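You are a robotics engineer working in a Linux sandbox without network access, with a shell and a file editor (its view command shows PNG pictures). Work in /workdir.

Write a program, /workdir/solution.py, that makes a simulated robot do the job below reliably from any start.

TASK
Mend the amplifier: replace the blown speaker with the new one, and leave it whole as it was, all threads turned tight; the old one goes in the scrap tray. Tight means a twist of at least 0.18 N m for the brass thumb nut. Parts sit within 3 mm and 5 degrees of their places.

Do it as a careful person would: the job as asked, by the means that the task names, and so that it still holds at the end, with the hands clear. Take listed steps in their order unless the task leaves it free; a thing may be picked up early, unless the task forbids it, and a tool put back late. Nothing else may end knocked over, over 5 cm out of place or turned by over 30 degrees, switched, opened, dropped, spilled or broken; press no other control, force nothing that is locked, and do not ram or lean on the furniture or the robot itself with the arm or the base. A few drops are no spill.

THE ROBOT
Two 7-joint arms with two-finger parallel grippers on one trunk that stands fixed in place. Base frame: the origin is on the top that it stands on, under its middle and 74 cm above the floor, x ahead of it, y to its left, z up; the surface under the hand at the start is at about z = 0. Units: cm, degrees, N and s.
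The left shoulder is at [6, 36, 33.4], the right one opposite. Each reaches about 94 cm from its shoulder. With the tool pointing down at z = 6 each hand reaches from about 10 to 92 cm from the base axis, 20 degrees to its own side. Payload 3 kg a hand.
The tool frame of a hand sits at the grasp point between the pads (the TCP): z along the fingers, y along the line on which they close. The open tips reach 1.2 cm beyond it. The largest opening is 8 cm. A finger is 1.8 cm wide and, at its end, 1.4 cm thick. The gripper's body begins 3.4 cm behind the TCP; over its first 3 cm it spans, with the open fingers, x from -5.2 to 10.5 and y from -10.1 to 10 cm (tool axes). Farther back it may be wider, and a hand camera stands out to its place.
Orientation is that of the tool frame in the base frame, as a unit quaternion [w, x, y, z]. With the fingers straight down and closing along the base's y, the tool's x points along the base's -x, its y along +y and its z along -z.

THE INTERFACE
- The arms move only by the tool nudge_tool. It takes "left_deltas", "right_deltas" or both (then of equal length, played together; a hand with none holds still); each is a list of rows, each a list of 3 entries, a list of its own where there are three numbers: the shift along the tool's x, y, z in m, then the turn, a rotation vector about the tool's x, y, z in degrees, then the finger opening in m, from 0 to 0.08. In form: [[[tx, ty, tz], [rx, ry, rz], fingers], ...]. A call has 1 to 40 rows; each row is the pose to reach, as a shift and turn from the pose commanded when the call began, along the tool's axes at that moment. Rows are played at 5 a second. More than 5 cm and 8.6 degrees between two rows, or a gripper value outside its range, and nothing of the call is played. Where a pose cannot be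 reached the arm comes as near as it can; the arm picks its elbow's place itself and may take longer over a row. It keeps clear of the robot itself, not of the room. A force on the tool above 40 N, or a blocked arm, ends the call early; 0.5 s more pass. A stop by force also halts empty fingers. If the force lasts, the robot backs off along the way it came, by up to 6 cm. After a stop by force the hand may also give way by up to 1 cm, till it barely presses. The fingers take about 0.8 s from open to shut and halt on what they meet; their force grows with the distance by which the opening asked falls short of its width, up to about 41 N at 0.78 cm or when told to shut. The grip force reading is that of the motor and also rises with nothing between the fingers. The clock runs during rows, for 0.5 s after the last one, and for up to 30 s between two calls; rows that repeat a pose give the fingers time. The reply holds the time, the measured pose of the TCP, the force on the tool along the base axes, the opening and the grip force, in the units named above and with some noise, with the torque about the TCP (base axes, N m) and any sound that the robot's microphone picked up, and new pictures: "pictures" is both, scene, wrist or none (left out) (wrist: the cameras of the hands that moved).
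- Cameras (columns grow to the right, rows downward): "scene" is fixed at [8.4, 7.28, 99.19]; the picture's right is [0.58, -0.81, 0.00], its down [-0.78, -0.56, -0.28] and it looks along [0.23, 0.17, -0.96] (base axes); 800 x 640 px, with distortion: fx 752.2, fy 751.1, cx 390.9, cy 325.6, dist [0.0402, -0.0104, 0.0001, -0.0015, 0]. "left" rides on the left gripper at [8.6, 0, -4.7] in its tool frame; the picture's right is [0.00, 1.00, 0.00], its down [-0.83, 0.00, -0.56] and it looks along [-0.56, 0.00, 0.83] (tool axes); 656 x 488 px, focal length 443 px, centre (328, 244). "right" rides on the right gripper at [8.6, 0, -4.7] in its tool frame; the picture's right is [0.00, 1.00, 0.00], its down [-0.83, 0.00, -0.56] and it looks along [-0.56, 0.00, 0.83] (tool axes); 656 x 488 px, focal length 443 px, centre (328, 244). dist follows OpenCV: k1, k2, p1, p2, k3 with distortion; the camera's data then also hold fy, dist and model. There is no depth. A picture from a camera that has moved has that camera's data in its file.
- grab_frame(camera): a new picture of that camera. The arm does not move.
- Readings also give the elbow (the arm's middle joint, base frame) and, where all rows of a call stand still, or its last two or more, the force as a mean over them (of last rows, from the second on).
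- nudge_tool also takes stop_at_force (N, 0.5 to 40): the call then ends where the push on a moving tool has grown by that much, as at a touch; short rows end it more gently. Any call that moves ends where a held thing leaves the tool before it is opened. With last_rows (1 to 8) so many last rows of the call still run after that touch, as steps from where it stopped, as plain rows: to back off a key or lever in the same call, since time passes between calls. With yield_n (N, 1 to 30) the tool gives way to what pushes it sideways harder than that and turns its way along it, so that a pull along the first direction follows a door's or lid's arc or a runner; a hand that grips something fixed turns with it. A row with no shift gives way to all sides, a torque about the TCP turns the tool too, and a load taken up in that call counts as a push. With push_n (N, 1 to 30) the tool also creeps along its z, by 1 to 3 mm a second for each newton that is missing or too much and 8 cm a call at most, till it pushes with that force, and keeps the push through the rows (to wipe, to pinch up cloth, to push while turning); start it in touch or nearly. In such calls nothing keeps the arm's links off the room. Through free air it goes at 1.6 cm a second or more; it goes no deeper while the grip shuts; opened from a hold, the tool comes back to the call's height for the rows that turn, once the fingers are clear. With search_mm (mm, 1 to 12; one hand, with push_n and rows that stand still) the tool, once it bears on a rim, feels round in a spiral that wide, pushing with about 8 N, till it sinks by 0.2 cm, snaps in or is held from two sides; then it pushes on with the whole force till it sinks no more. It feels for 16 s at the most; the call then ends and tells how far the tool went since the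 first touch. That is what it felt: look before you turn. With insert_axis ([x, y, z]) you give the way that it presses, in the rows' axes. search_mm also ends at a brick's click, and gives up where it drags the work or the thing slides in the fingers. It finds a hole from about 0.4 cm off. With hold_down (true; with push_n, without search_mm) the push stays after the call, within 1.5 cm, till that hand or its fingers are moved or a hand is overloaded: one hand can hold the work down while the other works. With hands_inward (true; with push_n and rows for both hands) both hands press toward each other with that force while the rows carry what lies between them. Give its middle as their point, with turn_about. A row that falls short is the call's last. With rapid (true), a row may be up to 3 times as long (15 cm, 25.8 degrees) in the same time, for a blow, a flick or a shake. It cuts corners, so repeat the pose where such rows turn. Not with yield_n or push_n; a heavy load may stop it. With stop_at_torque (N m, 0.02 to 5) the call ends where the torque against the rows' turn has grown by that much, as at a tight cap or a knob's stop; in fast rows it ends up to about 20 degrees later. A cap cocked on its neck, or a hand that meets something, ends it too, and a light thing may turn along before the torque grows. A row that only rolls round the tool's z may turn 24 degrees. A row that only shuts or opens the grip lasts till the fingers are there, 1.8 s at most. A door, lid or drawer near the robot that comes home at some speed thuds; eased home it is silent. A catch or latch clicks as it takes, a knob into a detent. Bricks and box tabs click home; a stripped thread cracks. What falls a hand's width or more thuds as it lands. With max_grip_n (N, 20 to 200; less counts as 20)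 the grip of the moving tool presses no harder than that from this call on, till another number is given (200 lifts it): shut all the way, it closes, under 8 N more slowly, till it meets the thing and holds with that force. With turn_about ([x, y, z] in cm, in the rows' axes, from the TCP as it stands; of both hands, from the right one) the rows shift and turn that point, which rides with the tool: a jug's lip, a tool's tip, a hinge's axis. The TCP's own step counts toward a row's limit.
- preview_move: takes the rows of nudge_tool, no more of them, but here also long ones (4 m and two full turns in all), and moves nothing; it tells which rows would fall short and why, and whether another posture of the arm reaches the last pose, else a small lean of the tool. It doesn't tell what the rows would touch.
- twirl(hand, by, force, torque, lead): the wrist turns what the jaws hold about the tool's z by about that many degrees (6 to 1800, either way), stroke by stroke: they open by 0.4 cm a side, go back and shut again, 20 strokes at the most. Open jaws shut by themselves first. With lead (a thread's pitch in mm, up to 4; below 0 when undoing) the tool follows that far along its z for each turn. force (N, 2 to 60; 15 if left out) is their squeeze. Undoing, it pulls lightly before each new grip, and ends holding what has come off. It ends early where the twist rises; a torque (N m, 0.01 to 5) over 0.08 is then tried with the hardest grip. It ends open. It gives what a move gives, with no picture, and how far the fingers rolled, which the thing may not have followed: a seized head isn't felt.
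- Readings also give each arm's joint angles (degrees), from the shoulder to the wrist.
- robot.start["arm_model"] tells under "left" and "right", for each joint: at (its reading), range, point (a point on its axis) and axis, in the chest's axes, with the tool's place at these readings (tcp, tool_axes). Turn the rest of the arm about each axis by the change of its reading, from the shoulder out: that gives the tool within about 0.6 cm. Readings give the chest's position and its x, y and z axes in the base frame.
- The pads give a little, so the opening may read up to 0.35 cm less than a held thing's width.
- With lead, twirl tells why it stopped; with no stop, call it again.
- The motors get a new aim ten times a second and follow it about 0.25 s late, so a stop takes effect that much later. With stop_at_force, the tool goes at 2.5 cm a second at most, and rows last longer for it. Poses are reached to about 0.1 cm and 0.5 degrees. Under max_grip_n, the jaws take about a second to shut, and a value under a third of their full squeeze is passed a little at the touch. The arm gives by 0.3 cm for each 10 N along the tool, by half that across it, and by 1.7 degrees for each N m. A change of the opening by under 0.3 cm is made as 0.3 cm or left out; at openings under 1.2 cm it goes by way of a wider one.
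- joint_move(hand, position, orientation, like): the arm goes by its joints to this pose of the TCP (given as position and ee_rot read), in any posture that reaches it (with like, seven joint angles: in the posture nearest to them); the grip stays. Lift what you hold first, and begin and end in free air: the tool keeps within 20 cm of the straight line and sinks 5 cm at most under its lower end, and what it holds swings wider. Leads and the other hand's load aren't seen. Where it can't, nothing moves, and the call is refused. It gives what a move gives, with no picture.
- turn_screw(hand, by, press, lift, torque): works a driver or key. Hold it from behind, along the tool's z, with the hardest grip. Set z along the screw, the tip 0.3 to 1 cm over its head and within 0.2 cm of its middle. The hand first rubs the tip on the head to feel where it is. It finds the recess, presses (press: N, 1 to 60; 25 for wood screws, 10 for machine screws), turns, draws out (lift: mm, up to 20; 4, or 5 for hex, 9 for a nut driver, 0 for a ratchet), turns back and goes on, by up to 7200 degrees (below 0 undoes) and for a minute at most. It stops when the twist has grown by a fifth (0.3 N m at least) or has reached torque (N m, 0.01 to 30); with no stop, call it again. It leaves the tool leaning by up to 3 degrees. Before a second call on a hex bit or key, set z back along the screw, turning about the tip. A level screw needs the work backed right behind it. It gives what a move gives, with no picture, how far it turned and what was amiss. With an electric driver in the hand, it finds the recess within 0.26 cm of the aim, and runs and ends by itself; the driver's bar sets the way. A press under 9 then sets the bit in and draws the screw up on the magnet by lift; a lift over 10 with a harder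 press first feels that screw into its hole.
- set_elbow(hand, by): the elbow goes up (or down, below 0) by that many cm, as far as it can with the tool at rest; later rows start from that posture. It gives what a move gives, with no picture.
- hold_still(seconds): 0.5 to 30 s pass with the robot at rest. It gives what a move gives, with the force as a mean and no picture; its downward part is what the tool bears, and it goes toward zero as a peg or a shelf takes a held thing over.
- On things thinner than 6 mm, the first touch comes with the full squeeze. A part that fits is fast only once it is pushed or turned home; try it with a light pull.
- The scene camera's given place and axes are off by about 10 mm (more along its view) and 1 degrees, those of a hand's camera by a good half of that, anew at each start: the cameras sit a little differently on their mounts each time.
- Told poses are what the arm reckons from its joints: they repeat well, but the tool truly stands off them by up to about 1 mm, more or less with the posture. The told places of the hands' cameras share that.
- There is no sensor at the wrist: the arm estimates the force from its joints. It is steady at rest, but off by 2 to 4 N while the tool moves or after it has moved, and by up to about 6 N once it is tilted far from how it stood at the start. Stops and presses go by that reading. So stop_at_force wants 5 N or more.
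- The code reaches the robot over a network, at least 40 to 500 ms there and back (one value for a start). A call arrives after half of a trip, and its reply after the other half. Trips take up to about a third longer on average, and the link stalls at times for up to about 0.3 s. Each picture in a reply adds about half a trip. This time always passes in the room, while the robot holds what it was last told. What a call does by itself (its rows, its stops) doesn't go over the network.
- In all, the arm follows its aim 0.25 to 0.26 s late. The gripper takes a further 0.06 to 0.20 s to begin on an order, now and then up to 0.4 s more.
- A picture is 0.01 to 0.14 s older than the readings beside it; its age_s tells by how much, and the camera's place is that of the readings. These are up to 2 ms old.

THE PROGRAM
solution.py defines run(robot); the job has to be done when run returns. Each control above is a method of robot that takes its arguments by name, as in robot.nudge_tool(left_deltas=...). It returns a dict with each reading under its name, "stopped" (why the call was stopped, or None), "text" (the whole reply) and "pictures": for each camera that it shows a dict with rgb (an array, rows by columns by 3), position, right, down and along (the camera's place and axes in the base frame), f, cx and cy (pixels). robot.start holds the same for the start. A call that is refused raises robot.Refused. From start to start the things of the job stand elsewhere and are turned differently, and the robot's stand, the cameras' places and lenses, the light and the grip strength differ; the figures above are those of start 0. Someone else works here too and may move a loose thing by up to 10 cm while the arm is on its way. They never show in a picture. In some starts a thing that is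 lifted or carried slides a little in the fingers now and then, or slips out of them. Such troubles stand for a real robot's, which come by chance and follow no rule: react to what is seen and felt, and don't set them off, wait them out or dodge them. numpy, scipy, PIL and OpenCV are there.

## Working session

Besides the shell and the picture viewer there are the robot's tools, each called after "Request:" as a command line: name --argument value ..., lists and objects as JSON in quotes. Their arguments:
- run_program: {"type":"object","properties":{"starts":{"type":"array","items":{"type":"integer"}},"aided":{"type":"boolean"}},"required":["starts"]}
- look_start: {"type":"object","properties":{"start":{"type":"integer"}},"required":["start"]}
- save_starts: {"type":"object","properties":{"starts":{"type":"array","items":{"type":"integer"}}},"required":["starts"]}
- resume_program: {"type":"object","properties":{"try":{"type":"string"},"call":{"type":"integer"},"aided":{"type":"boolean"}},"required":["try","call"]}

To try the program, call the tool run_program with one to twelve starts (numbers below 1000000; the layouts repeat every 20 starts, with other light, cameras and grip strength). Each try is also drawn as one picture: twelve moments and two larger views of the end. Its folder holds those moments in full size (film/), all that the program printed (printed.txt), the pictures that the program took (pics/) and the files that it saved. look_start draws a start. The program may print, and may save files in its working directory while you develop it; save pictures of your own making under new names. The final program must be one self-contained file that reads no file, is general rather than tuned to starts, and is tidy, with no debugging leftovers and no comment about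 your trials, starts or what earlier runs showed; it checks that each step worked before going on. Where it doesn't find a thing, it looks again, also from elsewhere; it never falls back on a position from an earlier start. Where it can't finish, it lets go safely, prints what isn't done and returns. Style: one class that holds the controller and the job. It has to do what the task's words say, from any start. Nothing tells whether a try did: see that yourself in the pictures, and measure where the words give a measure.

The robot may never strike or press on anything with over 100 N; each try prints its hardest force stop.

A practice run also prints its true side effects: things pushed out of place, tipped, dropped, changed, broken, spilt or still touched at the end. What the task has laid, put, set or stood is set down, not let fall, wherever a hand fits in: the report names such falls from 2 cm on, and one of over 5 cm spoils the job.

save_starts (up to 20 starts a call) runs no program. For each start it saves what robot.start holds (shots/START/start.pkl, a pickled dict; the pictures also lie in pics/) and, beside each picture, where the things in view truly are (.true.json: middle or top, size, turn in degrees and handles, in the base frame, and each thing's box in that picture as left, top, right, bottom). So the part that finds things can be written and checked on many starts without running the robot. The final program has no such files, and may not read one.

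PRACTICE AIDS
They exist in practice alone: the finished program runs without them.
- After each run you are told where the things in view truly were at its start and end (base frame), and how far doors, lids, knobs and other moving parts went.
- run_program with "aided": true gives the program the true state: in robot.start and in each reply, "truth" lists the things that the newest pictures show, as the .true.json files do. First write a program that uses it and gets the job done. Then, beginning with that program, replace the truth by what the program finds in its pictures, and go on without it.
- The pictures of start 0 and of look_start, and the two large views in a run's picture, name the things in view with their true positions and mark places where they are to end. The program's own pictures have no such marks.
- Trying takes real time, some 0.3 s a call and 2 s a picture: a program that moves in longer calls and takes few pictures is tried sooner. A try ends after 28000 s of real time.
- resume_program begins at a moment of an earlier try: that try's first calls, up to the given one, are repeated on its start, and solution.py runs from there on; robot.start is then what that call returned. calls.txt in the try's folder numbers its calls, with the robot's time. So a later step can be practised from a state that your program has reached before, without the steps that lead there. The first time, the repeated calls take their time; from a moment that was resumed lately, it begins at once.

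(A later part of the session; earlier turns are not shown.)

View /workdir/out/a.jpg

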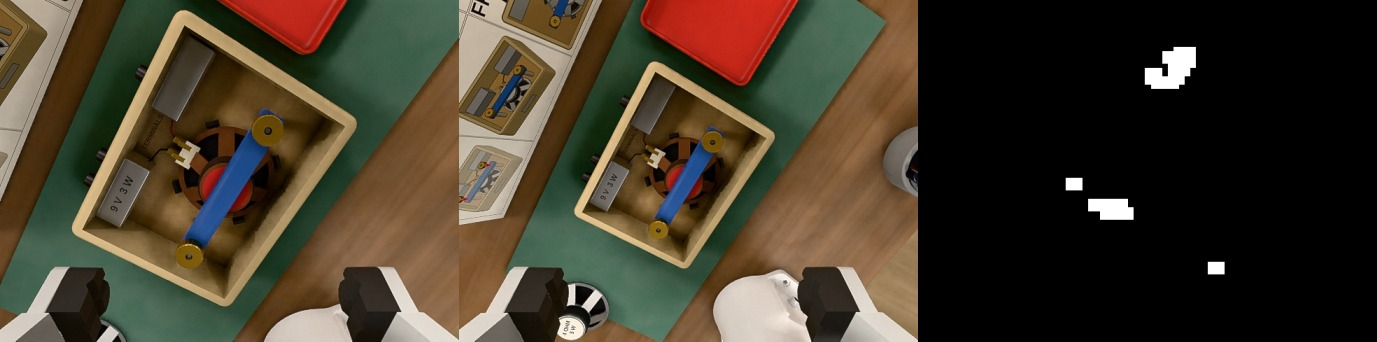

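```bash
cd /workdir && wc -l main.py && sed -n 1,420p main.py
```

```text
1241 main.py
"""Replaces the blown speaker of the amplifier with the new one.

Things are found by fitting their outlines to the edges in the hand cameras' pictures.
Lengths are in cm and angles in degrees; a pose is a 4 x 4 matrix in the base frame.
"""
from itertools import chain, product
from types import SimpleNamespace

import cv2
import numpy as np
from scipy.optimize import least_squares
from scipy.spatial.transform import Rotation

# How the colour changes across an edge, from a thing's inside to its outside.
BRIGHTER, DARKER, ANY = (1 / 3, 1 / 3, 1 / 3), (-1 / 3, -1 / 3, -1 / 3), (0, 0, 0)
REDDER, GREENER, LESS_YELLOW, LESS_BLUE = (1, 0, -1), (-1, 1, 0), (0, -1, 1), (0, 0, -1)

# The amplifier, measured from the middle of the speaker's seat at the level of the work board.
FLOOR, BAR_LEVEL, NUT_LEVEL, THREAD_START, STUD_TOP = 1.2, 6.2, 7.1, 7.7, 8.1
STUD_Y, PITCH = 6.8, 0.1
BOARD, TRAY_FLOOR, MAGNET_TOP, HIGHEST = 0.9, 0.4, 5.0, 8.3

# The hand, in the tool frame.
CAMERA_AT, CAMERA_LEAN = np.array([8.6, 0, -4.7]), 34.2
TIP, PALM, FLANGE = 1.2, 3.4, 20.7
# Blocks of its body and a box round them all: from and to which x, to which y, and from how far behind the TCP.
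HAND_BLOCKS = [(-1.8, 1.8, 10.1, PALM), (-3.0, 3.0, 10.1, 5.5), (-5.2, 8, 1.8, 4.45), (6.5, 10.5, 1.8, PALM)]
HAND_BOX = (-5.2, 10.5, 10.1, 3.0)
HAND_CORNERS = [(x, y, -PALM) for x in (-5.2, 10.5) for y in (-10.1, 10.1)] + [
    (x, y, -FLANGE) for x in (-5, 5) for y in (-5, 5)]
STROKE, ROLL_RANGE, WRIST_MIDDLE, REST_HEIGHT = 270, 145, -45, 38
# Nearer to its shoulder than this, an upright hand needs the elbow swung inward by so much.
CRAMPED, SWING = 32.5, 50
UP, NOWHERE = np.array([0.0, 0.0, 1.0]), np.empty((0, 3))

# How freely a fit may change x, y, z and the turns about them.
LOOSE = np.array([1.0, 1.0, 0.3, 1.0, 1.0, 5.0])
STEADY = np.array([0.25, 0.25, 0.05, 0.2, 0.2, 0.6])
IN_HAND = np.array([0.3, 0.3, 0.2, 2.0, 2.0, 3.0])
UNCALIBRATED = np.array([1.0, 1.0, 1.0, 1.5, 1.5, 3.0])

HOVER, ATTEMPTS, TIGHT, CROWDED, WIDE = 6.0, 20, 0.22, 4, 3
# Offsets along the tool's x and y to try when a hole does not slip over its stud.
OFFSETS = [(0, 0)] + [(side * radius * np.cos(angle), side * radius * np.sin(angle))
                      for radius, count in ((0.13, 2), (0.25, 4))
                      for angle in np.linspace(0, np.pi, count, endpoint=False) for side in (1, -1)]


class AmplifierRepair:
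    """Controls the two arms and does the job."""

    def __init__(self, robot):
        self.robot = robot
        self.reading = robot.start
        self.hand = self.worker = 'right'
        self.opening = {hand: min(8.0, robot.start[hand + '_finger_gap']) for hand in ('left', 'right')}
        self.swing = {'left': 0, 'right': 0}
        self.mount = {}
        self.levels = {}
        self.held = None
        self.grip = None
        self.idle_force = 0.0
        self.wary = False
        self.board = None
        self.front = np.inf
        self.make_things()

    # ------------------------------------------------------------------ geometry

    @staticmethod
    def frame(x=0.0, y=0.0, z=0.0, rx=0.0, ry=0.0, rz=0.0):
        pose = np.eye(4)
        pose[:3, :3] = Rotation.from_rotvec([rx, ry, rz], degrees=True).as_matrix()
        pose[:3, 3] = x, y, z
        return pose

    @staticmethod
    def apply(pose, points):
        return np.asarray(points) @ pose[:3, :3].T + pose[:3, 3]

    @staticmethod
    def heading(pose):
        return np.degrees(np.arctan2(-pose[0, 1], pose[1, 1]))

    @staticmethod
    def tilt(pose):
        return np.degrees(np.arccos(min(1.0, abs(pose[2, 2]))))

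    @staticmethod
    def wrap(angle, period=360):
        return (angle + period / 2) % period - period / 2

    def upright(self, pose):
        return self.frame(*pose[:3, 3], rz=self.heading(pose))

    def downward(self, position, yaw, lean=0.0):
        """The tool's pose with the fingers down, leaning toward the side away from the camera."""
        return self.frame(*position, rz=yaw) @ self.frame(ry=180 + lean)

    # ------------------------------------------------------------------ outlines
    # A row of an outline: x, y, top, foot, outward normal (2), slope, edge radius, colour change (3).
    # Where a side faces the camera, its edge is seen at the foot, otherwise at the top.

    @staticmethod
    def circle(radius, top, foot, change, count, y=0.0, rounded=0.0):
        angles = np.linspace(0, 2 * np.pi, count, endpoint=False)
        return np.array([[radius * c, y + radius * s, top, foot, c, s, 0, rounded, *change]
                         for c, s in zip(np.cos(angles), np.sin(angles))])

    @staticmethod
    def line(start, end, change, count, depth=0.0, rounded=0.0):
        """A straight edge whose outside lies to the right."""
        dx, dy, dz = np.subtract(end, start) / np.hypot(end[0] - start[0], end[1] - start[1])
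        return np.array([[x, y, z, z - depth, dy, -dx, dz, rounded, *change]
                         for x, y, z in np.linspace(start, end, count)])

    def box(self, near, far, half, top, foot, change, corner, spacing, rounded=0.0):
        sides = [((far, corner - half), (far, half - corner)), ((far - corner, half), (near + corner, half)),
                 ((near, half - corner), (near, corner - half)), ((near + corner, -half), (far - corner, -half))]
        return np.vstack([self.line((*a, top), (*b, top), change, max(5, int(np.hypot(*np.subtract(a, b)) / spacing)),
                                    top - foot, rounded) for a, b in sides])

    @staticmethod
    def moved(outline, angle=0.0, lift=0.0):
        turn = Rotation.from_euler('z', angle, degrees=True).as_matrix()[:2, :2]
        return np.c_[outline[:, :2] @ turn.T, outline[:, 2:4] + lift, outline[:, 4:6] @ turn.T, outline[:, 6:]]

    def make_things(self):
        """Describes each thing: its outline, a coarser one to search with, and how it is gripped.

        Lifts are the heights to search at, and roam is how far from the board a lost part is looked for.
        Awkward grips (a lean, a shift along the part and a lift) are for when a plain grip has no room.
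        """
        def thing(name, **details):
            usual = dict(pose=None, place=None, located=False, magnet=False, toppled=False, shapes=[{}],
                         lifts=(0, 5.4), roam=30, body=details['sketch'])
            return SimpleNamespace(name=name, **{**usual, **details})

        bar = self.box(-1.11, 1.11, 8.17, 0.9, 0, REDDER, 0.5, 0.5, 0.07)
        holes = [self.circle(-0.315, 0.9, 0.9, LESS_BLUE, 16, y) for y in (-STUD_Y, STUD_Y)]
        self.bar = thing('clamp bar', outline=np.vstack([bar, *holes]), sketch=bar[::2], step=0.5, period=180,
                         rise=1.4, width=2.13, open=3.6, squeeze=1.0,
                         awkward_grips=list(product((0, -12, 40), (0, -3, 3, -6, 6), [0])))

        nut = self.circle(1.285, 1.2, 0, LESS_YELLOW, 48, rounded=0.08)
        face = [[1.285 * np.sin(a), 0.6, 1.285 * (1 + np.cos(a)), 1.285 * (1 - np.cos(a)), 0, 1, 0, 0, *LESS_YELLOW]
                for a in np.linspace(-1, 1, 12)]
        wheel = np.vstack([face, self.line((1.285, -0.45, 2.57), (1.285, 0.45, 2.57), LESS_YELLOW, 8, 2.57, 1.285)])
        wheel = np.vstack([wheel, self.moved(wheel, 180)])
        on_face = dict(outline=np.vstack([nut, self.circle(-0.31, 1.2, 1.2, DARKER, 16)]), sketch=nut[::2], period=0,
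                       toppled=False, lifts=(0, 2.2, 5.4), roam=12)
        on_rim = dict(outline=wheel, sketch=wheel[::2], period=180, toppled=True, lifts=(0,), roam=4)
        self.nuts = [thing('thumb nut', **on_face, shapes=[on_face, on_rim], step=0.25, rise=1.5, width=2.4, open=3.6,
                           squeeze=1.5, awkward_grips=[(0, 0, 0.55), (-12, 0, 0.25), (-20, 0, 0.2)], stud=y,
                           on_stud=True) for y in (-STUD_Y, STUD_Y)]

        rim = self.box(-5.9, 9.9, 10.4, 6.6, 6.6, BRIGHTER, 0.5, 0.5)
        walls = self.box(-7.085, 11.085, 11.585, 6.6, 0, GREENER, 1.2, 0.9, 0.5)
        outside = self.box(-7.085, 11.085, 11.585, 6.6, 0, ANY, 0.2, 0.5)
        electronics = self.line((7, -10, 4), (7, 10, 4), ANY, 40)
        self.cabinet = thing('cabinet', outline=np.vstack([rim, walls]), sketch=np.vstack([rim[::5], walls[::3]]),
                             step=0.8, period=360, lifts=(0, -1, 1), roam=None,
                             body=np.vstack([rim, outside, self.moved(outside[::2], lift=-5.4), electronics]))

        tray = self.box(-8, 8, 8, 2.2, 0, GREENER, 1.5, 0.8, 0.3)
        self.tray = thing('scrap tray', outline=tray, sketch=tray[::2], step=0.8, period=90, lifts=(0,),
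                          roam=None, body=self.box(-8, 8, 8, 2.2, 0, ANY, 0.3, 0.4))

        cap = self.circle(2.475, MAGNET_TOP, MAGNET_TOP, DARKER, 36)
        window = np.vstack([self.circle(4.56, 0.45, 0.45, BRIGHTER, 72)[4:9],
                            self.line((4.3, 0.81, 0.98), (3.0, 0.81, 2.23), DARKER, 5),
                            self.moved(self.line((3.0, -0.81, 2.23), (4.3, -0.81, 0.98), DARKER, 5), 60)])
        windows = np.vstack([self.moved(window, 60 * k) for k in range(6)])
        speaker = np.vstack([cap, windows, self.circle(5.15, 0.45, 0, ANY, 36)[2:-1]])
        self.old, self.new = (thing(name, outline=speaker, sketch=np.vstack([cap[::2], windows[::2]]), body=speaker,
                                    step=0.4, period=60, magnet=True, rise=4.45, width=5.4, open=7.4, squeeze=0.0,
                                    awkward_grips=[(34, 0, 0)]) for name in ('blown speaker', 'new speaker'))
        block = self.box(3.8, 5.4, 1.31, 1.2, 1.2, DARKER, 0.15, 0.2)
        self.terminal = block[(block[:, 0] < 4.6) & (abs(block[:, 1]) > 0.85)]

    def is_nut(self, thing):
        return any(thing is nut for nut in self.nuts)

    # ------------------------------------------------------------------ vision

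    def view_of(self, picture, tool, gap):
        axes = np.array([picture['right'], picture['down'], picture['along']], float).T
        told = np.eye(4)
        told[:3, :3], told[:3, 3] = Rotation.from_matrix(axes).as_matrix(), self.apply(tool, CAMERA_AT)
        image = cv2.GaussianBlur(picture['rgb'].astype(np.float32), (0, 0), 0.7)
        return SimpleNamespace(image=image, log=np.log(cv2.GaussianBlur(image, (0, 0), 1.0) + 15), told=told,
                               camera=told @ self.frame(*self.mount.get(self.hand, np.zeros(6))),
                               f=picture['f'], centre=np.array([picture['cx'], picture['cy']]),
                               tool=tool, gap=gap)

    @staticmethod
    def project(view, points, camera=None):
        camera = view.camera if camera is None else camera
        local = (points - camera[:3, 3]) @ camera[:3, :3]
        return local[..., :2] / np.maximum(local[..., 2:], 0.5) * view.f + view.centre

    @staticmethod
    def sight(view, pose):
        line = (pose - view.camera)[:3, 3]
        return line / np.linalg.norm(line)

    @staticmethod
    def sample(image, pixels):
        """The nearest pixels' values, and which of them lie in the picture."""
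        index = np.floor(pixels).astype(int)
        kept = np.clip(index, 2, np.array(image.shape[1::-1]) - 3)
        return image[kept[..., 1], kept[..., 0]], (kept == index).all(-1)

    def unhidden(self, view, thing):
        """The part of the picture where neither the fingers nor another held thing is in the way."""
        solids = [self.apply(view.tool, [(x, side * (view.gap / 2 + y), z) for x in (-1, 1)
                                         for y, z in ((0, TIP), (1.5, TIP), (0, -PALM), (3.2, -PALM))])
                  for side in (-1, 1)]
        if self.held is not None and self.held is not thing:
            rows = self.held.outline
            solids.append(self.apply(view.tool @ self.grip, np.vstack([rows[:, [0, 1, 2]], rows[:, [0, 1, 3]]])))
        mask = np.ones(view.image.shape[:2], np.uint8)
        for solid in solids:
            cv2.fillConvexPoly(mask, cv2.convexHull(self.project(view, solid).astype(np.int32)), 0)
        return cv2.erode(mask, np.ones((11, 11), np.uint8))

    def edge_points(self, view, thing, outline, pose):
        """The outline's points as this view sees them, in the thing's frame, and which a magnet doesn't hide."""
        eye = self.apply(np.linalg.inv(pose), view.camera[:3, 3])
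        normals, radius = outline[:, 4:6], outline[:, 7]
        slant = np.arctan2(((eye[:2] - outline[:, :2]) * normals).sum(1), eye[2] - outline[:, 2])
        heights = np.where(slant > 0, outline[:, 3] + radius, outline[:, 2] - radius) - radius * np.sin(slant)
        points = np.c_[outline[:, :2] - normals * (radius * (1 - np.cos(slant)))[:, None], heights]
        clear = np.ones(len(points), bool)
        for level in (3.0, 3.9, 4.8) if thing.magnet else ():
            passing = points + (eye - points) * ((level - heights) / (eye[2] - heights))[:, None]
            clear &= (heights > level) | (np.hypot(passing[:, 0], passing[:, 1]) > 2.85)
        return points, clear

    def scores(self, view, mask, outline, pose, shifts, probe):
        """How well the colour changes across the outline agree with the picture, for each shift."""
        normals = outline[:, 4:6] @ pose[:3, :2].T
        tops = self.apply(pose, outline[:, :3] - outline[:, 7:8] * UP) + shifts[:, None]
        facing = ((view.camera[:3, 3] - tops) * normals).sum(-1) > 0
        points = tops + (facing * (outline[:, 3] - outline[:, 2] + 2 * outline[:, 7]))[..., None] * pose[:3, 2]
        outer, inner = (self.project(view, points + side * probe * normals) for side in (1, -1))
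        change = ((self.sample(view.log, outer)[0] - self.sample(view.log, inner)[0]) * outline[:, 8:]).sum(-1)
        free, inside = self.sample(mask, (outer + inner) / 2)
        seen = inside & (free > 0)
        return (np.tanh(change / 0.3) * seen).sum(1) / np.maximum(seen.sum(1), 0.7 * len(outline))

    def search(self, view, thing, pose, span, turn, step):
        """The best poses on a grid round the given one, within span cm and turn degrees."""
        mask = self.unhidden(view, thing)
        grid = step * np.arange(-int(span / step), int(span / step) + 1)
        shifts = np.array([(x, y, 0) for x in grid for y in grid])
        if span > WIDE:
            if thing.roam and self.board is not None:
                shifts = shifts[self.off_board(pose[:3, 3] + shifts) < thing.roam]
                shifts[:, 2] = self.ground(pose[:3, 3] + shifts) - self.level
            shifts = shifts[self.sample(mask, self.project(view, pose[:3, 3] + shifts))[1]]
        if not len(shifts):
            return []
        outline = thing.sketch if step >= thing.step else thing.outline
        turn = min(turn, thing.period / 2)
        notch = np.degrees(1.3 * step / np.hypot(*outline[:, :2].T).max())
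        angles = np.linspace(-turn, turn, 2 * int(np.ceil(turn / notch)) + 1)
        table = np.array([self.scores(view, mask, outline, pose @ self.frame(rz=angle), shifts, 0.7 * step)
                          for angle in angles])
        found = []
        for _ in range(4 if span > WIDE else 1):
            i, j = np.unravel_index(table.argmax(), table.shape)
            found.append(self.frame(*shifts[j]) @ pose @ self.frame(rz=angles[i]))
            table[:, np.linalg.norm(shifts - shifts[j], axis=1) < 2] = -1
        return found

    def edges(self, view, mask, thing, outline, pose, reach):
        """Looks for each outline point's edge up to reach pixels to either side of it."""
        local, clear = self.edge_points(view, thing, outline, pose)
        pixels = self.project(view, self.apply(pose, local))
        along = np.c_[-outline[:, 5], outline[:, 4], outline[:, 6]]
        tangents = self.project(view, self.apply(pose, local + 0.01 * along)) - pixels
        tangents /= np.linalg.norm(tangents, axis=1, keepdims=True) + 1e-9
        normals = np.c_[-tangents[:, 1], tangents[:, 0]]
        steps = np.arange(-reach - 1.5, reach + 1.6, 0.5)
        profile = 0
        for side in (-1.5, 0, 1.5):
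            at = (pixels + side * tangents - 0.5)[:, None] + steps[:, None] * normals[:, None]
            profile = profile + cv2.remap(view.image, at.astype(np.float32), None, cv2.INTER_LINEAR,
                                          borderMode=cv2.BORDER_REPLICATE) / 3
        slope = profile[:, 2:] - profile[:, :-2]
        strength = np.where(outline[:, 8:].any(1, keepdims=True), (slope * outline[:, None, 8:]).sum(-1),
                            np.linalg.norm(slope, axis=-1) / 1.7)
        peak = strength[:, 1:-1].argmax(1) + 1
        before, top, after = (strength[np.arange(len(peak)), peak + k] for k in (-1, 0, 1))
        shift = steps[peak + 1] + 0.25 * (before - after) / np.minimum(before - 2 * top + after, -1e-6)
        free, inside = self.sample(mask, pixels)
        seen = clear & inside & (free > 0)
        hit = seen & (top > 2.5) & (top >= before) & (top >= after)
        return SimpleNamespace(view=view, points=local[hit], pixels=(pixels + shift[:, None] * normals)[hit],
                               normals=normals[hit], seen=seen.sum())

    def misses(self, edges, pose, camera=None):
        pixels = self.project(edges.view, self.apply(pose, edges.points), camera)
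        return ((pixels - edges.pixels) * edges.normals).sum(1)

    @staticmethod
    def soften(misses, scale):
        """Residuals in which stray edges count little."""
        return np.sign(misses) * np.sqrt(np.log1p((misses / scale) ** 2))

    def fit(self, view, thing, pose, slack, sigma):
        """Refines a pose that is within slack cm; sigma tells how freely each of its six values may change."""
        outline, mask = thing.outline, self.unhidden(view, thing)
        distance = np.median(np.linalg.norm(self.apply(pose, outline[:, :3]) - view.camera[:3, 3], axis=1))
        pixel = distance / view.f
        change = np.zeros(6)
        for reach in np.round(np.geomspace(max(3.0, slack / pixel), 2.0, 4)):
            edges = self.edges(view, mask, thing, outline, pose @ self.frame(*change), reach)
            scale = max(0.8, reach / 4)
            change = least_squares(
                lambda c: np.r_[0.5 * self.soften(self.misses(edges, pose @ self.frame(*c)), scale), c / sigma],
                change, x_scale=sigma, max_nfev=12).x
        pose = pose @ self.frame(*change)
        close = (abs(self.misses(edges, pose)) < 1.0 + 0.015 / pixel).sum()
        return SimpleNamespace(pose=pose, edges=edges, share=close / max(edges.seen, 0.3 * len(outline)))

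    def is_itself(self, view, thing, pose):
        """Tells a thing from others of its shape: by its colour, a speaker's label or the other nut's place."""
        patch = self.circle(1.8, MAGNET_TOP, 0, ANY, 24) if thing.magnet else self.circle(0.45, 1.3, 0, ANY, 24)
        colours = self.sample(view.log, self.project(view, self.apply(pose, patch[:, :3])))[0]
        red, yellow = np.median(colours[:, :2] - colours[:, 1:], axis=0)
        if thing.magnet:
            return (red > 0.6) == (thing is self.old)
        if thing is self.bar:
            return yellow < -0.2
        if thing.toppled and (red > 0.42 or yellow < 0.55):
            return False
        return not (self.is_nut(thing) and any(
            np.linalg.norm(np.cross((nut.pose - pose)[:3, 3], self.sight(view, pose))) < 1.5
            for nut in self.nuts if nut is not thing))

    def with_terminal(self, view, speaker, pose):
        """The speaker's pose turned to the spoke that bears the terminal block, or None if that doesn't show."""
        mask = self.unhidden(view, speaker)
        poses = [pose @ self.frame(rz=60 * k) for k in range(6)]
        marks = np.array([self.scores(view, mask, self.terminal, each, np.zeros((1, 3)), 0.2)[0] for each in poses])
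        best, second = np.sort(marks)[:-3:-1]
        return poses[marks.argmax()] if best > 0.5 and best - second > 0.25 else None

    def spot(self, view, thing, guess, span, turn, sigma=LOOSE):
        """Looks for a thing in one picture. Notes its pose and returns the fit, or None."""
        poses = (self.search(view, thing, rough, thing.step, 2, thing.step / 3)[0]
                 for lift in (thing.lifts if span > 2 else (0,))
                 for rough in self.search(view, thing, self.raised(guess, lift), span, turn, thing.step))
        best, share = None, 0.7 if span > WIDE else 0.5
        for pose in chain(poses, [guess]):
            fit = self.fit(view, thing, pose, thing.step / 2, sigma)
            if fit.share > share and self.is_itself(view, thing, fit.pose):
                best, share = fit, fit.share
            if share > 0.8:
                break
        if best is None:
            return None
        pose = self.with_terminal(view, thing, best.pose) if thing is self.new and turn > 30 else best.pose
        thing.pose, thing.located = best.pose if pose is None else pose, pose is not None
        return best if thing.located else None

    def spot_cabinet(self, view):
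        """Follows the small shifts of the cabinet; False if it isn't where it was."""
        standing = self.frame(*self.cabinet.pose[:2, 3], self.level, rz=self.heading(self.cabinet.pose))
        fit = self.fit(view, self.cabinet, standing, 0.3, STEADY)
        if fit.share > 0.45:
            self.cabinet.pose = fit.pose
        return fit.share > 0.45

    def measure_grip(self, view):
        """Notes how the held part lies in the fingers; False if that doesn't show."""
        part, expected = self.held, view.tool @ self.grip
        fits = [self.fit(view, part, expected, 0.15, IN_HAND)]
        for drop in (0.0, 0.4, -0.4, 0.8, 1.2, 1.6):
            if drop < 0.5 or max(fit.share for fit in fits) < 0.65:
                pose = self.search(view, part, self.raised(expected, -drop), 0.9, 8, 0.12)[0]
                fits.append(self.fit(view, part, pose, 0.2, IN_HAND))
        best = max(fits, key=lambda fit: fit.share - 0.2 * np.linalg.norm((fit.pose - expected)[:3, 3]))
        if best.share < 0.55:
            return False
        pose = self.upright(best.pose) if self.tilt(best.pose) < 2 else best.pose
        if self.is_nut(part):  # so small a thing tells its distance poorly
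            sight = self.sight(view, pose)
            pose = self.frame(*(sight * ((expected - pose)[:3, 3] @ sight))) @ pose
        self.grip = np.linalg.inv(view.tool) @ pose
        return True

    def board_in_scene(self):
        """The middle of what the scene camera shows of the green board, or None."""
        picture = self.robot.start['pictures']['scene']
        view = self.view_of(picture, np.eye(4), 0)
        view.camera[:3, 3] = picture['position']
        points = np.array([(x, y, BOARD) for x in range(10, 80) for y in range(-60, 61)])
        colours, inside = self.sample(view.log, self.project(view, points))
        green = inside & (colours[:, 1] - colours[:, 0] > 0.2) & (colours[:, 1] > colours[:, 2] - 0.05)
        return np.median(points[green], axis=0) if green.sum() > 100 else None

    def map_board(self, view):
        """Notes, on a 1 cm grid round the cabinet, where the board is bare but for the new speaker."""
        def hue(points):
            colours, inside = self.sample(view.log, self.project(view, self.apply(self.cabinet.pose, points)))
            return colours[..., 1:] - colours[..., :1], inside

        green = np.median(hue(self.box(-9, 13, 13.5, 0, 0, ANY, 0, 1.0)[:, :3])[0], axis=0)
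        grid = np.array([[(x, y, 0) for y in range(-40, 41)] for x in range(-40, 41)])
        hues, inside = hue(grid)
        bare = inside & (np.linalg.norm(hues - green, axis=-1) < 0.3)
        bare = cv2.morphologyEx(bare.astype(np.uint8), cv2.MORPH_OPEN, np.ones((3, 3), np.uint8))
        whole = cv2.fillConvexPoly(bare.copy(), cv2.convexHull(cv2.findNonZero(bare)), 1)
        bare |= whole & (np.linalg.norm(self.apply(self.cabinet.pose, grid) - self.new.pose[:3, 3], axis=-1) < 9)
        self.board = SimpleNamespace(bare=bare, away=cv2.distanceTransform(1 - whole, cv2.DIST_L2, 3),
                                     pose=self.upright(self.cabinet.pose) @ self.frame(-40.5, -40.5))
        self.front = np.percentile(self.apply(self.cabinet.pose, grid[bare > 0])[:, 0], 99)
```

```bash
cd /workdir && sed -n 420,830p main.py
```

```text
        self.front = np.percentile(self.apply(self.cabinet.pose, grid[bare > 0])[:, 0], 99)

    def off_board(self, points):
        return self.sample(self.board.away, self.apply(np.linalg.inv(self.board.pose), points)[..., 1::-1])[0]

    def in_cabinet(self, points):
        return (abs(self.apply(np.linalg.inv(self.cabinet.pose), points)[..., :2] - (2, 0)) < (8.5, 11)).all(-1)

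    def ground(self, points):
        """The height of what lies below each point: the cabinet's floor, the tray's, the table or the board."""
        in_tray = (abs(self.apply(np.linalg.inv(self.tray.pose), points)[..., :2]) < 7.5).all(-1)
        return self.level + np.select([self.in_cabinet(points), in_tray, self.off_board(points) > 1.5],
                                      [FLOOR, TRAY_FLOOR, -BOARD])

    # ------------------------------------------------------------------ controller

    @property
    def level(self):
        """The height of the work board, as the working arm reckons it."""
        return self.levels.get(self.hand, BOARD)

    def read(self, name):
        return self.reading[f'{self.hand}_{name}']

    def tool(self):
        w, x, y, z = self.read('ee_rot')
        return self.frame(*self.read('position'), *Rotation.from_quat([x, y, z, w]).as_rotvec(degrees=True))

    def shoulder(self, hand=None):
        return np.add(self.robot.start['arm_model'][hand or self.hand]['point'][0], self.robot.start['chest position'])

    def side(self):
        return 1 if self.hand == 'left' else -1

    def bearing(self, position):
        dx, dy, _ = position - self.shoulder()
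        return np.degrees(np.arctan2(dy, dx))

    def middle_yaw(self, position):
        """The tool's heading there when the wrist is in the middle of its range."""
        return self.bearing(position) + self.side() * (WRIST_MIDDLE + self.swing[self.hand])

    def roll_of(self, pose):
        """How far the wrist is from the middle of its range at this pose of the tool."""
        return self.wrap(self.heading(pose) - self.middle_yaw(pose[:3, 3]))

    def rolled(self):
        """How far the wrist is from the middle of its range now."""
        return self.side() * (self.read('joint angles')[6] - WRIST_MIDDLE)

    def range_to(self, pose, hand=None):
        return np.linalg.norm((pose[:3, 3] - self.shoulder(hand))[:2])

    def other_hand(self):
        return 'left' if self.hand == 'right' else 'right'

    def play(self, rows, **options):
        """Plays rows of (shift, turn, opening); True if they ran to their end."""
        deltas = [[[float(v) / 100 for v in shift], [float(v) for v in turn], opening / 100]
                  for shift, turn, opening in rows]
        self.reading = self.robot.nudge_tool(**{f'{self.hand}_deltas': deltas}, **options)
        self.opening[self.hand] = rows[-1][2]
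        if self.held is not None and self.read('finger_gap') < self.held.width - 0.6:
            part, self.held = self.held, None
            part.pose = self.upright(self.tool() @ self.grip)
            part.pose[2, 3] = self.level
            raise LookupError(f'the {part.name} slipped out of the fingers')
        return not self.reading['stopped']

    def jaws(self, opening, **options):
        self.play([((0, 0, 0), (0, 0, 0), opening)], **options)

    def snapshot(self):
        self.jaws(self.opening[self.hand], pictures='wrist')
        self.idle_force = self.read('contact_force')[2]
        return self.view_of(self.reading['pictures'][self.hand], self.tool(), self.read('finger_gap'))

    def load(self):
        """How much harder the tool is pulled down than in free air, where the last picture was taken."""
        return self.idle_force - self.read('contact_force')[2]

    def move(self, goal, step=3.0, **options):
        """Moves the tool straight to a pose, rolling the way that the wrist allows; True unless stopped."""
        start = self.tool()
        turn = self.middle_yaw(goal[:3, 3]) - self.middle_yaw(start[:3, 3]) - self.rolled()
        turn += self.wrap(self.heading(goal) - self.heading(start) - turn)
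        lean = Rotation.from_matrix((self.frame(rz=turn) @ start)[:3, :3].T @ goal[:3, :3]).as_rotvec(degrees=True)
        shift = (goal - start)[:3, 3]
        count = int(max(np.linalg.norm(shift) / step, (abs(turn) + np.linalg.norm(lean)) / 8)) + 1
        path = []
        for part in np.linspace(0, 1, count + 1):
            path.append(self.frame(rz=part * turn) @ start @ self.frame(0, 0, 0, *(part * lean)))
            path[-1][:3, 3] = start[:3, 3] + part * shift
        for first in range(0, count, 40):
            steps = [np.linalg.inv(path[first]) @ pose for pose in path[first + 1:first + 41]]
            rows = [(each[:3, 3], Rotation.from_matrix(each[:3, :3]).as_rotvec(degrees=True), self.opening[self.hand])
                    for each in steps]
            if not self.play(rows, **options):
                return False
        return True

    def raised(self, pose, height):
        return self.frame(z=height) @ pose

    def travel(self, goal):
        """Goes up, across above everything on the board, and down to a pose in free air; after a bump, warily."""
        clear = self.level + HIGHEST + 1.8 + (self.held.rise if self.held is not None else TIP)
        below, drop = clear - self.tool()[2, 3], clear - goal[2, 3]
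        stops = [self.raised(self.tool(), below)] if below > 0.5 else []
        stops.append(self.raised(goal, drop) if drop > 0.5 else goal)
        if not all(self.move(pose, **({'stop_at_force': 15} if self.wary else {})) for pose in stops):
            self.wary = True
            raise LookupError('the arm was stopped on its way')
        if drop > 0.5 and self.feel(goal, 12) > 0.5:
            raise LookupError('the arm could not go down')

    def feel(self, goal, force, overshoot=0.0):
        """Moves slowly up or down to a pose while the way is free; returns how far short the tool ends.

        With an overshoot, a touch is expected at the pose, and the tool creeps up to so far past it.
        """
        for _ in range(4):
            before = self.tool()[2, 3]
            free = self.move(self.raised(goal, -overshoot), 0.2 if overshoot else 0.4, stop_at_force=force)
            short = (self.tool()[2, 3] - goal[2, 3]) * np.sign(before - goal[2, 3])
            if free or short < 0.15 or abs(before - self.tool()[2, 3]) < 0.08:
                break
        return short

    def roll(self, angle, opening, sink=0.0, pace=22, **options):
        """Sets the jaws and then rolls the tool, clockwise as seen from above, sinking by so much."""
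        count = int(abs(angle) / pace) + 1
        rows = [((0, 0, sink * k / count), (0, 0, angle * k / count), opening) for k in range(count + 1)]
        return self.play(rows, **options)

    def rise(self):
        self.move(self.raised(self.tool(), max(0, REST_HEIGHT - self.tool()[2, 3])))

    def set_posture(self, swing):
        """High above the work, puts the elbow straight up, or swings it inward by this angle."""
        self.rise()
        position = self.tool()[:3, 3]
        x, y, z, w = Rotation.from_matrix(self.downward(position, self.bearing(position))[:3, :3]).as_quat()
        like = [-self.side() * self.bearing(position) - 0.95 * swing, -20 - 0.85 * swing, 0.75 * swing,
                self.read('joint angles')[3], 0.7 * swing, 80, -0.6 * swing]
        try:
            self.reading = self.robot.joint_move(hand=self.hand, position=position.tolist(),
                                                 orientation=[w, x, y, z], like=[float(a) for a in like])
            self.swing[self.hand] = swing
        except self.robot.Refused as refusal:
            print(f'The arm keeps its posture: {refusal}')

    def keep_swing(self):
        """Lowers a swung elbow that has crept up again."""
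        excess = self.read('elbow')[2] - self.shoulder()[2] - 22
        if self.swing[self.hand] and excess > 2:
            self.reading = self.robot.set_elbow(hand=self.hand, by=-float(excess))

    def rest(self):
        """Takes the hand up and out to its own side; False if it doesn't get there."""
        self.rise()
        position = (self.shoulder()[0] + 34, self.cabinet.pose[1, 3] + 42 * self.side(), REST_HEIGHT)
        self.move(self.downward(position, 0))
        if self.swing[self.hand] or abs(self.read('joint angles')[2]) > 45:
            self.set_posture(0)
        return np.linalg.norm(self.tool()[:3, 3] - position) < 8

    def make_way_for(self, hand):
        if hand != self.hand and not any(self.rest() for _ in range(3)):
            raise RuntimeError(f'the {self.hand} arm cannot get out of the way')
        self.hand = hand

    def use(self, hand):
        """Makes this hand the working one."""
        self.make_way_for(hand)
        if hand not in self.mount:
            self.calibrate()

    # ------------------------------------------------------------------ planning

    def hands_for(self, pose):
        """The hand that works best at a place, and the other one."""
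        return sorted(('left', 'right'), key=lambda hand: max(3 * (self.range_to(pose, hand) - 68),
                                                              45 - self.range_to(pose, hand)))

    def obstacles(self, without=None):
        things = [self.cabinet, self.tray, self.bar, self.old, self.new, *self.nuts]
        points = [self.apply(thing.pose, thing.body[:, :3]) for thing in things
                  if thing is not without and thing.pose is not None]
        points.append(self.apply(self.cabinet.pose, [(0, y, STUD_TOP) for y in (-STUD_Y, STUD_Y)]))
        return np.vstack(points)

    def crowding(self, tool, obstacles, opening):
        """0 if the hand has room at this pose, and more than CROWDED if it would touch something."""
        x, y, z = self.apply(np.linalg.inv(tool), obstacles).T
        box, *blocks = (np.max([near - x, x - far, abs(y) - side], axis=0)[z < -depth].min(initial=9)
                        for near, far, side, depth in (HAND_BOX, *HAND_BLOCKS))
        fingers = np.maximum(abs(x) - 1.05, abs(y) - opening / 2 - 1.5 - 0.3 * (TIP - z))[z < TIP].min(initial=9)
        return sum(10 * max(0, 0.5 - room) + np.clip(1.0 - spare, 0, 1.5)
                   for room, spare in ((min(blocks) - 0.2, box - 0.3), (fingers, fingers)))

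    def strain(self, tool, obstacles=NOWHERE, opening=0.0):
        """How unfit a pose of the tool is: 0 if it is in easy reach and the hand has room."""
        reach = np.linalg.norm(self.apply(tool, (0, 0, -FLANGE)) - self.shoulder())
        cost = max(0, 35 - reach) / 3 + max(0, reach - 78) + max(0, abs(self.roll_of(tool)) - ROLL_RANGE)
        cost += max(0, CRAMPED - self.range_to(tool, self.other_hand())) / 3
        corners = self.apply(tool, HAND_CORNERS)
        cost += max(0, np.minimum(corners[:, 0] - self.front - 1, 30 - corners[:, 2]).max())
        return cost + self.crowding(tool, obstacles, opening)

    def grasp(self, part, pose, turn, lean=0.0, shift=0.0, lift=0.0):
        """The tool's pose for gripping a part; a leaning hand stays higher, as a corner of its fingers dips."""
        dip = 0.9 * abs(np.sin(np.radians(lean))) - TIP * (1 - np.cos(np.radians(lean)))
        return self.downward(self.apply(pose, (0, shift, part.rise + dip + lift)), self.heading(pose) + turn, lean)

    def best_grasp(self, part, goal=None, grips=((0, 0, 0),)):
        """The way to grip a part that suits both where it lies and where it is to go."""
        obstacles = self.obstacles(part)
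        poses = [part.pose] if goal is None or not part.period else [part.pose, goal]

        def cost(way):
            _, lean, shift, _ = way
            return abs(lean) / 100 + abs(shift) / 10 + sum(
                self.strain(tool, obstacles, part.open) + (self.roll_of(tool) / 200) ** 2
                for tool in (self.grasp(part, pose, *way) for pose in poses))

        turns = (90, 270) if part is self.bar else range(0, 360, 10)
        return self.grasp(part, part.pose, *min(((turn, *grip) for turn in turns for grip in grips), key=cost))

    def free_place(self, part, taken=NOWHERE, reserved=NOWHERE):
        """A bare place on the board, near the part's own, where the hand has room to set it down.

        The part keeps away from taken and from reserved points, the hand only from taken ones.
        """
        rim = np.c_[part.sketch[:, :2] + 0.4 * part.sketch[:, 4:6], np.zeros(len(part.sketch))]
        obstacles = np.vstack([self.obstacles(part), taken])
        avoided = np.vstack([obstacles, reserved])[:, :2]
        best, lowest = None, np.inf
        for x, y in np.argwhere(self.board.bare):
            for yaw in (0, 90) if part is self.bar else (0,):
                local = self.frame(x + 0.5, y + 0.5, rz=yaw)
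                pose = self.board.pose @ local
                cost = np.linalg.norm((pose - part.pose)[:2, 3]) / 10
                if cost > lowest or not self.sample(self.board.bare, self.apply(local, rim)[:, 1::-1])[0].all():
                    continue
                if np.linalg.norm(self.apply(pose, rim)[:, None, :2] - avoided, axis=2).min() < 0.8:
                    continue
                for turn in (90, 270) if part is self.bar else range(0, 360, 30):
                    tool = self.grasp(part, pose, turn)
                    total = cost + self.strain(tool, obstacles, part.open) + abs(self.roll_of(tool)) / 300
                    if total < lowest:
                        best, lowest = pose, total
        if best is None:
            raise RuntimeError(f'there is no room on the board for the {part.name}')
        return best

    def viewpoint(self, target, distance, yaw, lean):
        """The tool's pose from which the hand camera looks at a point."""
        tool = self.downward((0, 0, 0), yaw, lean)
        along = self.apply(tool @ self.frame(ry=-CAMERA_LEAN), UP)
        tool[:3, 3] = target - distance * along - self.apply(tool, CAMERA_AT)
        return tool

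    def look(self, target, distance, yaws=range(0, 360, 30), lean=CAMERA_LEAN):
        """Takes a picture of a point, from the easiest of the given headings."""
        roll = self.roll_of(self.tool())
        options = [(self.viewpoint(target, distance, yaw, each), abs(each - lean) / 30)
                   for yaw in yaws for each in (0, 17, CAMERA_LEAN)]
        self.travel(min(options, key=lambda o: self.strain(o[0]) + o[1] + abs(self.roll_of(o[0]) - roll) / 200)[0])
        return self.snapshot()

    # ------------------------------------------------------------------ finding things

    def calibrate(self):
        """Finds how this hand's camera sits on its mount, from pictures of the cabinet from several sides."""
        self.mount[self.hand] = np.zeros(6)
        sightings = []
        for roll, lean, distance in ((-45, 34, 44), (-45, 34, 25), (-125, 0, 25), (-45, 17, 28), (45, 0, 26),
                                     (130, 0, 34), (130, 17, 25)):
            middle = self.apply(self.cabinet.pose, (2, 0, HIGHEST))
            view = self.look(middle, distance, [self.middle_yaw(middle) - self.side() * roll], lean)
            fit = self.spot(view, self.cabinet, self.upright(self.cabinet.pose), 2.9, 4, UNCALIBRATED)
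            if fit is None:
                sightings = []
                self.find(self.cabinet)
                continue
            sightings.append(fit.edges)
            self.solve_mount(sightings)
        if len(sightings) < 4:
            del self.mount[self.hand]
            raise LookupError('the cabinet was seen from too few sides')

    def solve_mount(self, sightings):
        guess = self.upright(self.cabinet.pose)

        def residuals(values):
            mount, pose = self.frame(*values[:6]), guess @ self.frame(*values[6:9], rz=values[9])
            misses = [self.misses(edges, pose, edges.view.told @ mount) for edges in sightings]
            return np.r_[0.25 * self.soften(np.concatenate(misses), 2.5) * 2.5, values[:6] / 0.6,
                         (pose[2, 3] - BOARD) / 0.2]

        values = least_squares(residuals, np.r_[self.mount[self.hand], np.zeros(4)], max_nfev=60).x
        self.mount[self.hand] = values[:6]
        self.cabinet.pose = guess @ self.frame(*values[6:9], rz=values[9])
        self.levels[self.hand] = self.cabinet.pose[2, 3]

    def find(self, thing, turn=180):
        """Looks for a thing at its last known place, then over the board and all round; returns the picture."""
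        last = self.upright(self.cabinet.pose if thing.pose is None else thing.pose)
        last[2, 3] = self.level
        to_middle = (self.cabinet.pose - last)[:2, 3]
        for distance, shift in ((34, (0, 0)), (46, (0, 0)), (46, to_middle), (40, (0, 16)), (40, (0, -16)),
                                (40, (-10, 0)), (28, (0, 0)), (34, to_middle)):
            guess = self.frame(*shift) @ last
            view = self.look(guess[:3, 3], distance)
            for shape in thing.shapes:
                vars(thing).update(shape)
                if self.spot(view, thing, guess, 30, 45 if thing is self.cabinet else turn):
                    return view
        raise RuntimeError(f'the {thing.name} was not found')

    def survey(self):
        """Finds the cabinet, the tray and room on the board."""
        guess = self.board_in_scene()
        places = ([] if guess is None else [guess]) + [np.array([35, y, BOARD]) for y in (0, 30, -30)]
        whole = SimpleNamespace(**vars(self.cabinet))
        whole.sketch = np.vstack([whole.sketch, self.moved(self.bar.sketch[::2], lift=BAR_LEVEL)])
        for place in places:
            self.cabinet.pose = self.frame(*place)
            looker, self.hand = self.hands_for(self.cabinet.pose)
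            self.make_way_for(looker)
            self.rise()
            if self.spot(self.look(place, 48, [0]), whole, self.frame(*place), 20, 180, UNCALIBRATED):
                break
        else:
            raise RuntimeError('the amplifier was not found')
        self.cabinet.pose = whole.pose
        self.worker = self.hands_for(whole.pose)[0]
        self.use(self.worker)
        view = self.look(self.apply(self.cabinet.pose, (2, 0, 0)), 50, [self.heading(self.cabinet.pose)])
        for thing in (self.tray, self.new):
            if not self.spot(view, thing, self.upright(self.cabinet.pose), 36, thing.period / 2):
                self.find(thing, thing.period / 2)
        self.map_board(view)
        self.rest()
        for part in (self.old, self.bar, *self.nuts):
            part.pose, part.located = self.seat(part), True
        self.new.located = False

    def seat(self, part):
        """Where a part belongs in the cabinet."""
        if self.is_nut(part):
            return self.cabinet.pose @ self.frame(0, part.stud, NUT_LEVEL)
        return self.cabinet.pose @ self.frame(z=BAR_LEVEL if part is self.bar else FLOOR)

    def misfit(self, part):
        """How far a part is from its seat: sideways, in height, turned and tilted."""
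        error = np.linalg.inv(self.seat(part)) @ part.pose
        turn = self.wrap(self.heading(error), 180 if part is self.bar else 360) if part.period else 0
        return np.array([np.hypot(*error[:2, 3]), abs(error[2, 3]), abs(turn), self.tilt(error)])

    def is_seated(self, part):
        return (self.misfit(part) < (0.25, 0.3, 3.5, 4)).all()

    def is_scrapped(self):
        return (abs((np.linalg.inv(self.tray.pose) @ self.old.pose)[:3, 3]) < (2.6, 2.6, 1.2)).all()

    # ------------------------------------------------------------------ handling parts

    def resting(self, part):
        """The part's pose, upright and on the surface that it evidently stands on."""
        pose = self.upright(part.pose)
        levels = np.array([self.level, self.ground(pose[:3, 3]), self.seat(part)[2, 3]])
        if abs(levels - pose[2, 3]).min() < 0.3:
            pose[2, 3] = levels[abs(levels - pose[2, 3]).argmin()]
        return pose

    def approach(self, part, goal):
        """Brings the open hand above a part and sees that it is there; returns the pose to grip it in."""
        part.pose = expected = self.resting(part)
        tool = self.best_grasp(part, goal)
        view = self.hover(part, tool)
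        if not self.spot(view, part, expected, 1.5, 10) or np.linalg.norm((part.pose - expected)[:3, 3]) > 1.0:
            raise LookupError(f'the {part.name} is not where it was')
        part.pose = self.resting(part)
        return part.pose @ np.linalg.inv(expected) @ tool

    def hover(self, part, tool):
        self.opening[self.hand], part.located = part.open, False
        self.travel(self.raised(tool, HOVER))
        return self.snapshot()

    def take(self, part, tool):
        """Lowers the open fingers round a part, shuts them and lifts it."""
        part.located = False
        if self.feel(tool, 8) < 0.65:
            self.jaws(part.squeeze)
            if abs(self.read('finger_gap') - part.width) < 0.3:
                if not self.lift(part):
                    raise LookupError(f'the {part.name} is stuck')
                return
            self.jaws(part.open)
        self.move(self.raised(self.tool(), HOVER))
        raise LookupError(f'the fingers missed the {part.name}')

    def lift(self, part):
        """Lifts the part that the fingers have shut on clear of where it was; False if it doesn't come alone."""
        start = self.tool()
        self.held, self.grip = part, np.linalg.inv(start) @ part.pose
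        if self.feel(self.raised(start, 2.8), 14) < 0.5 and self.load() < 9:
            return True
```

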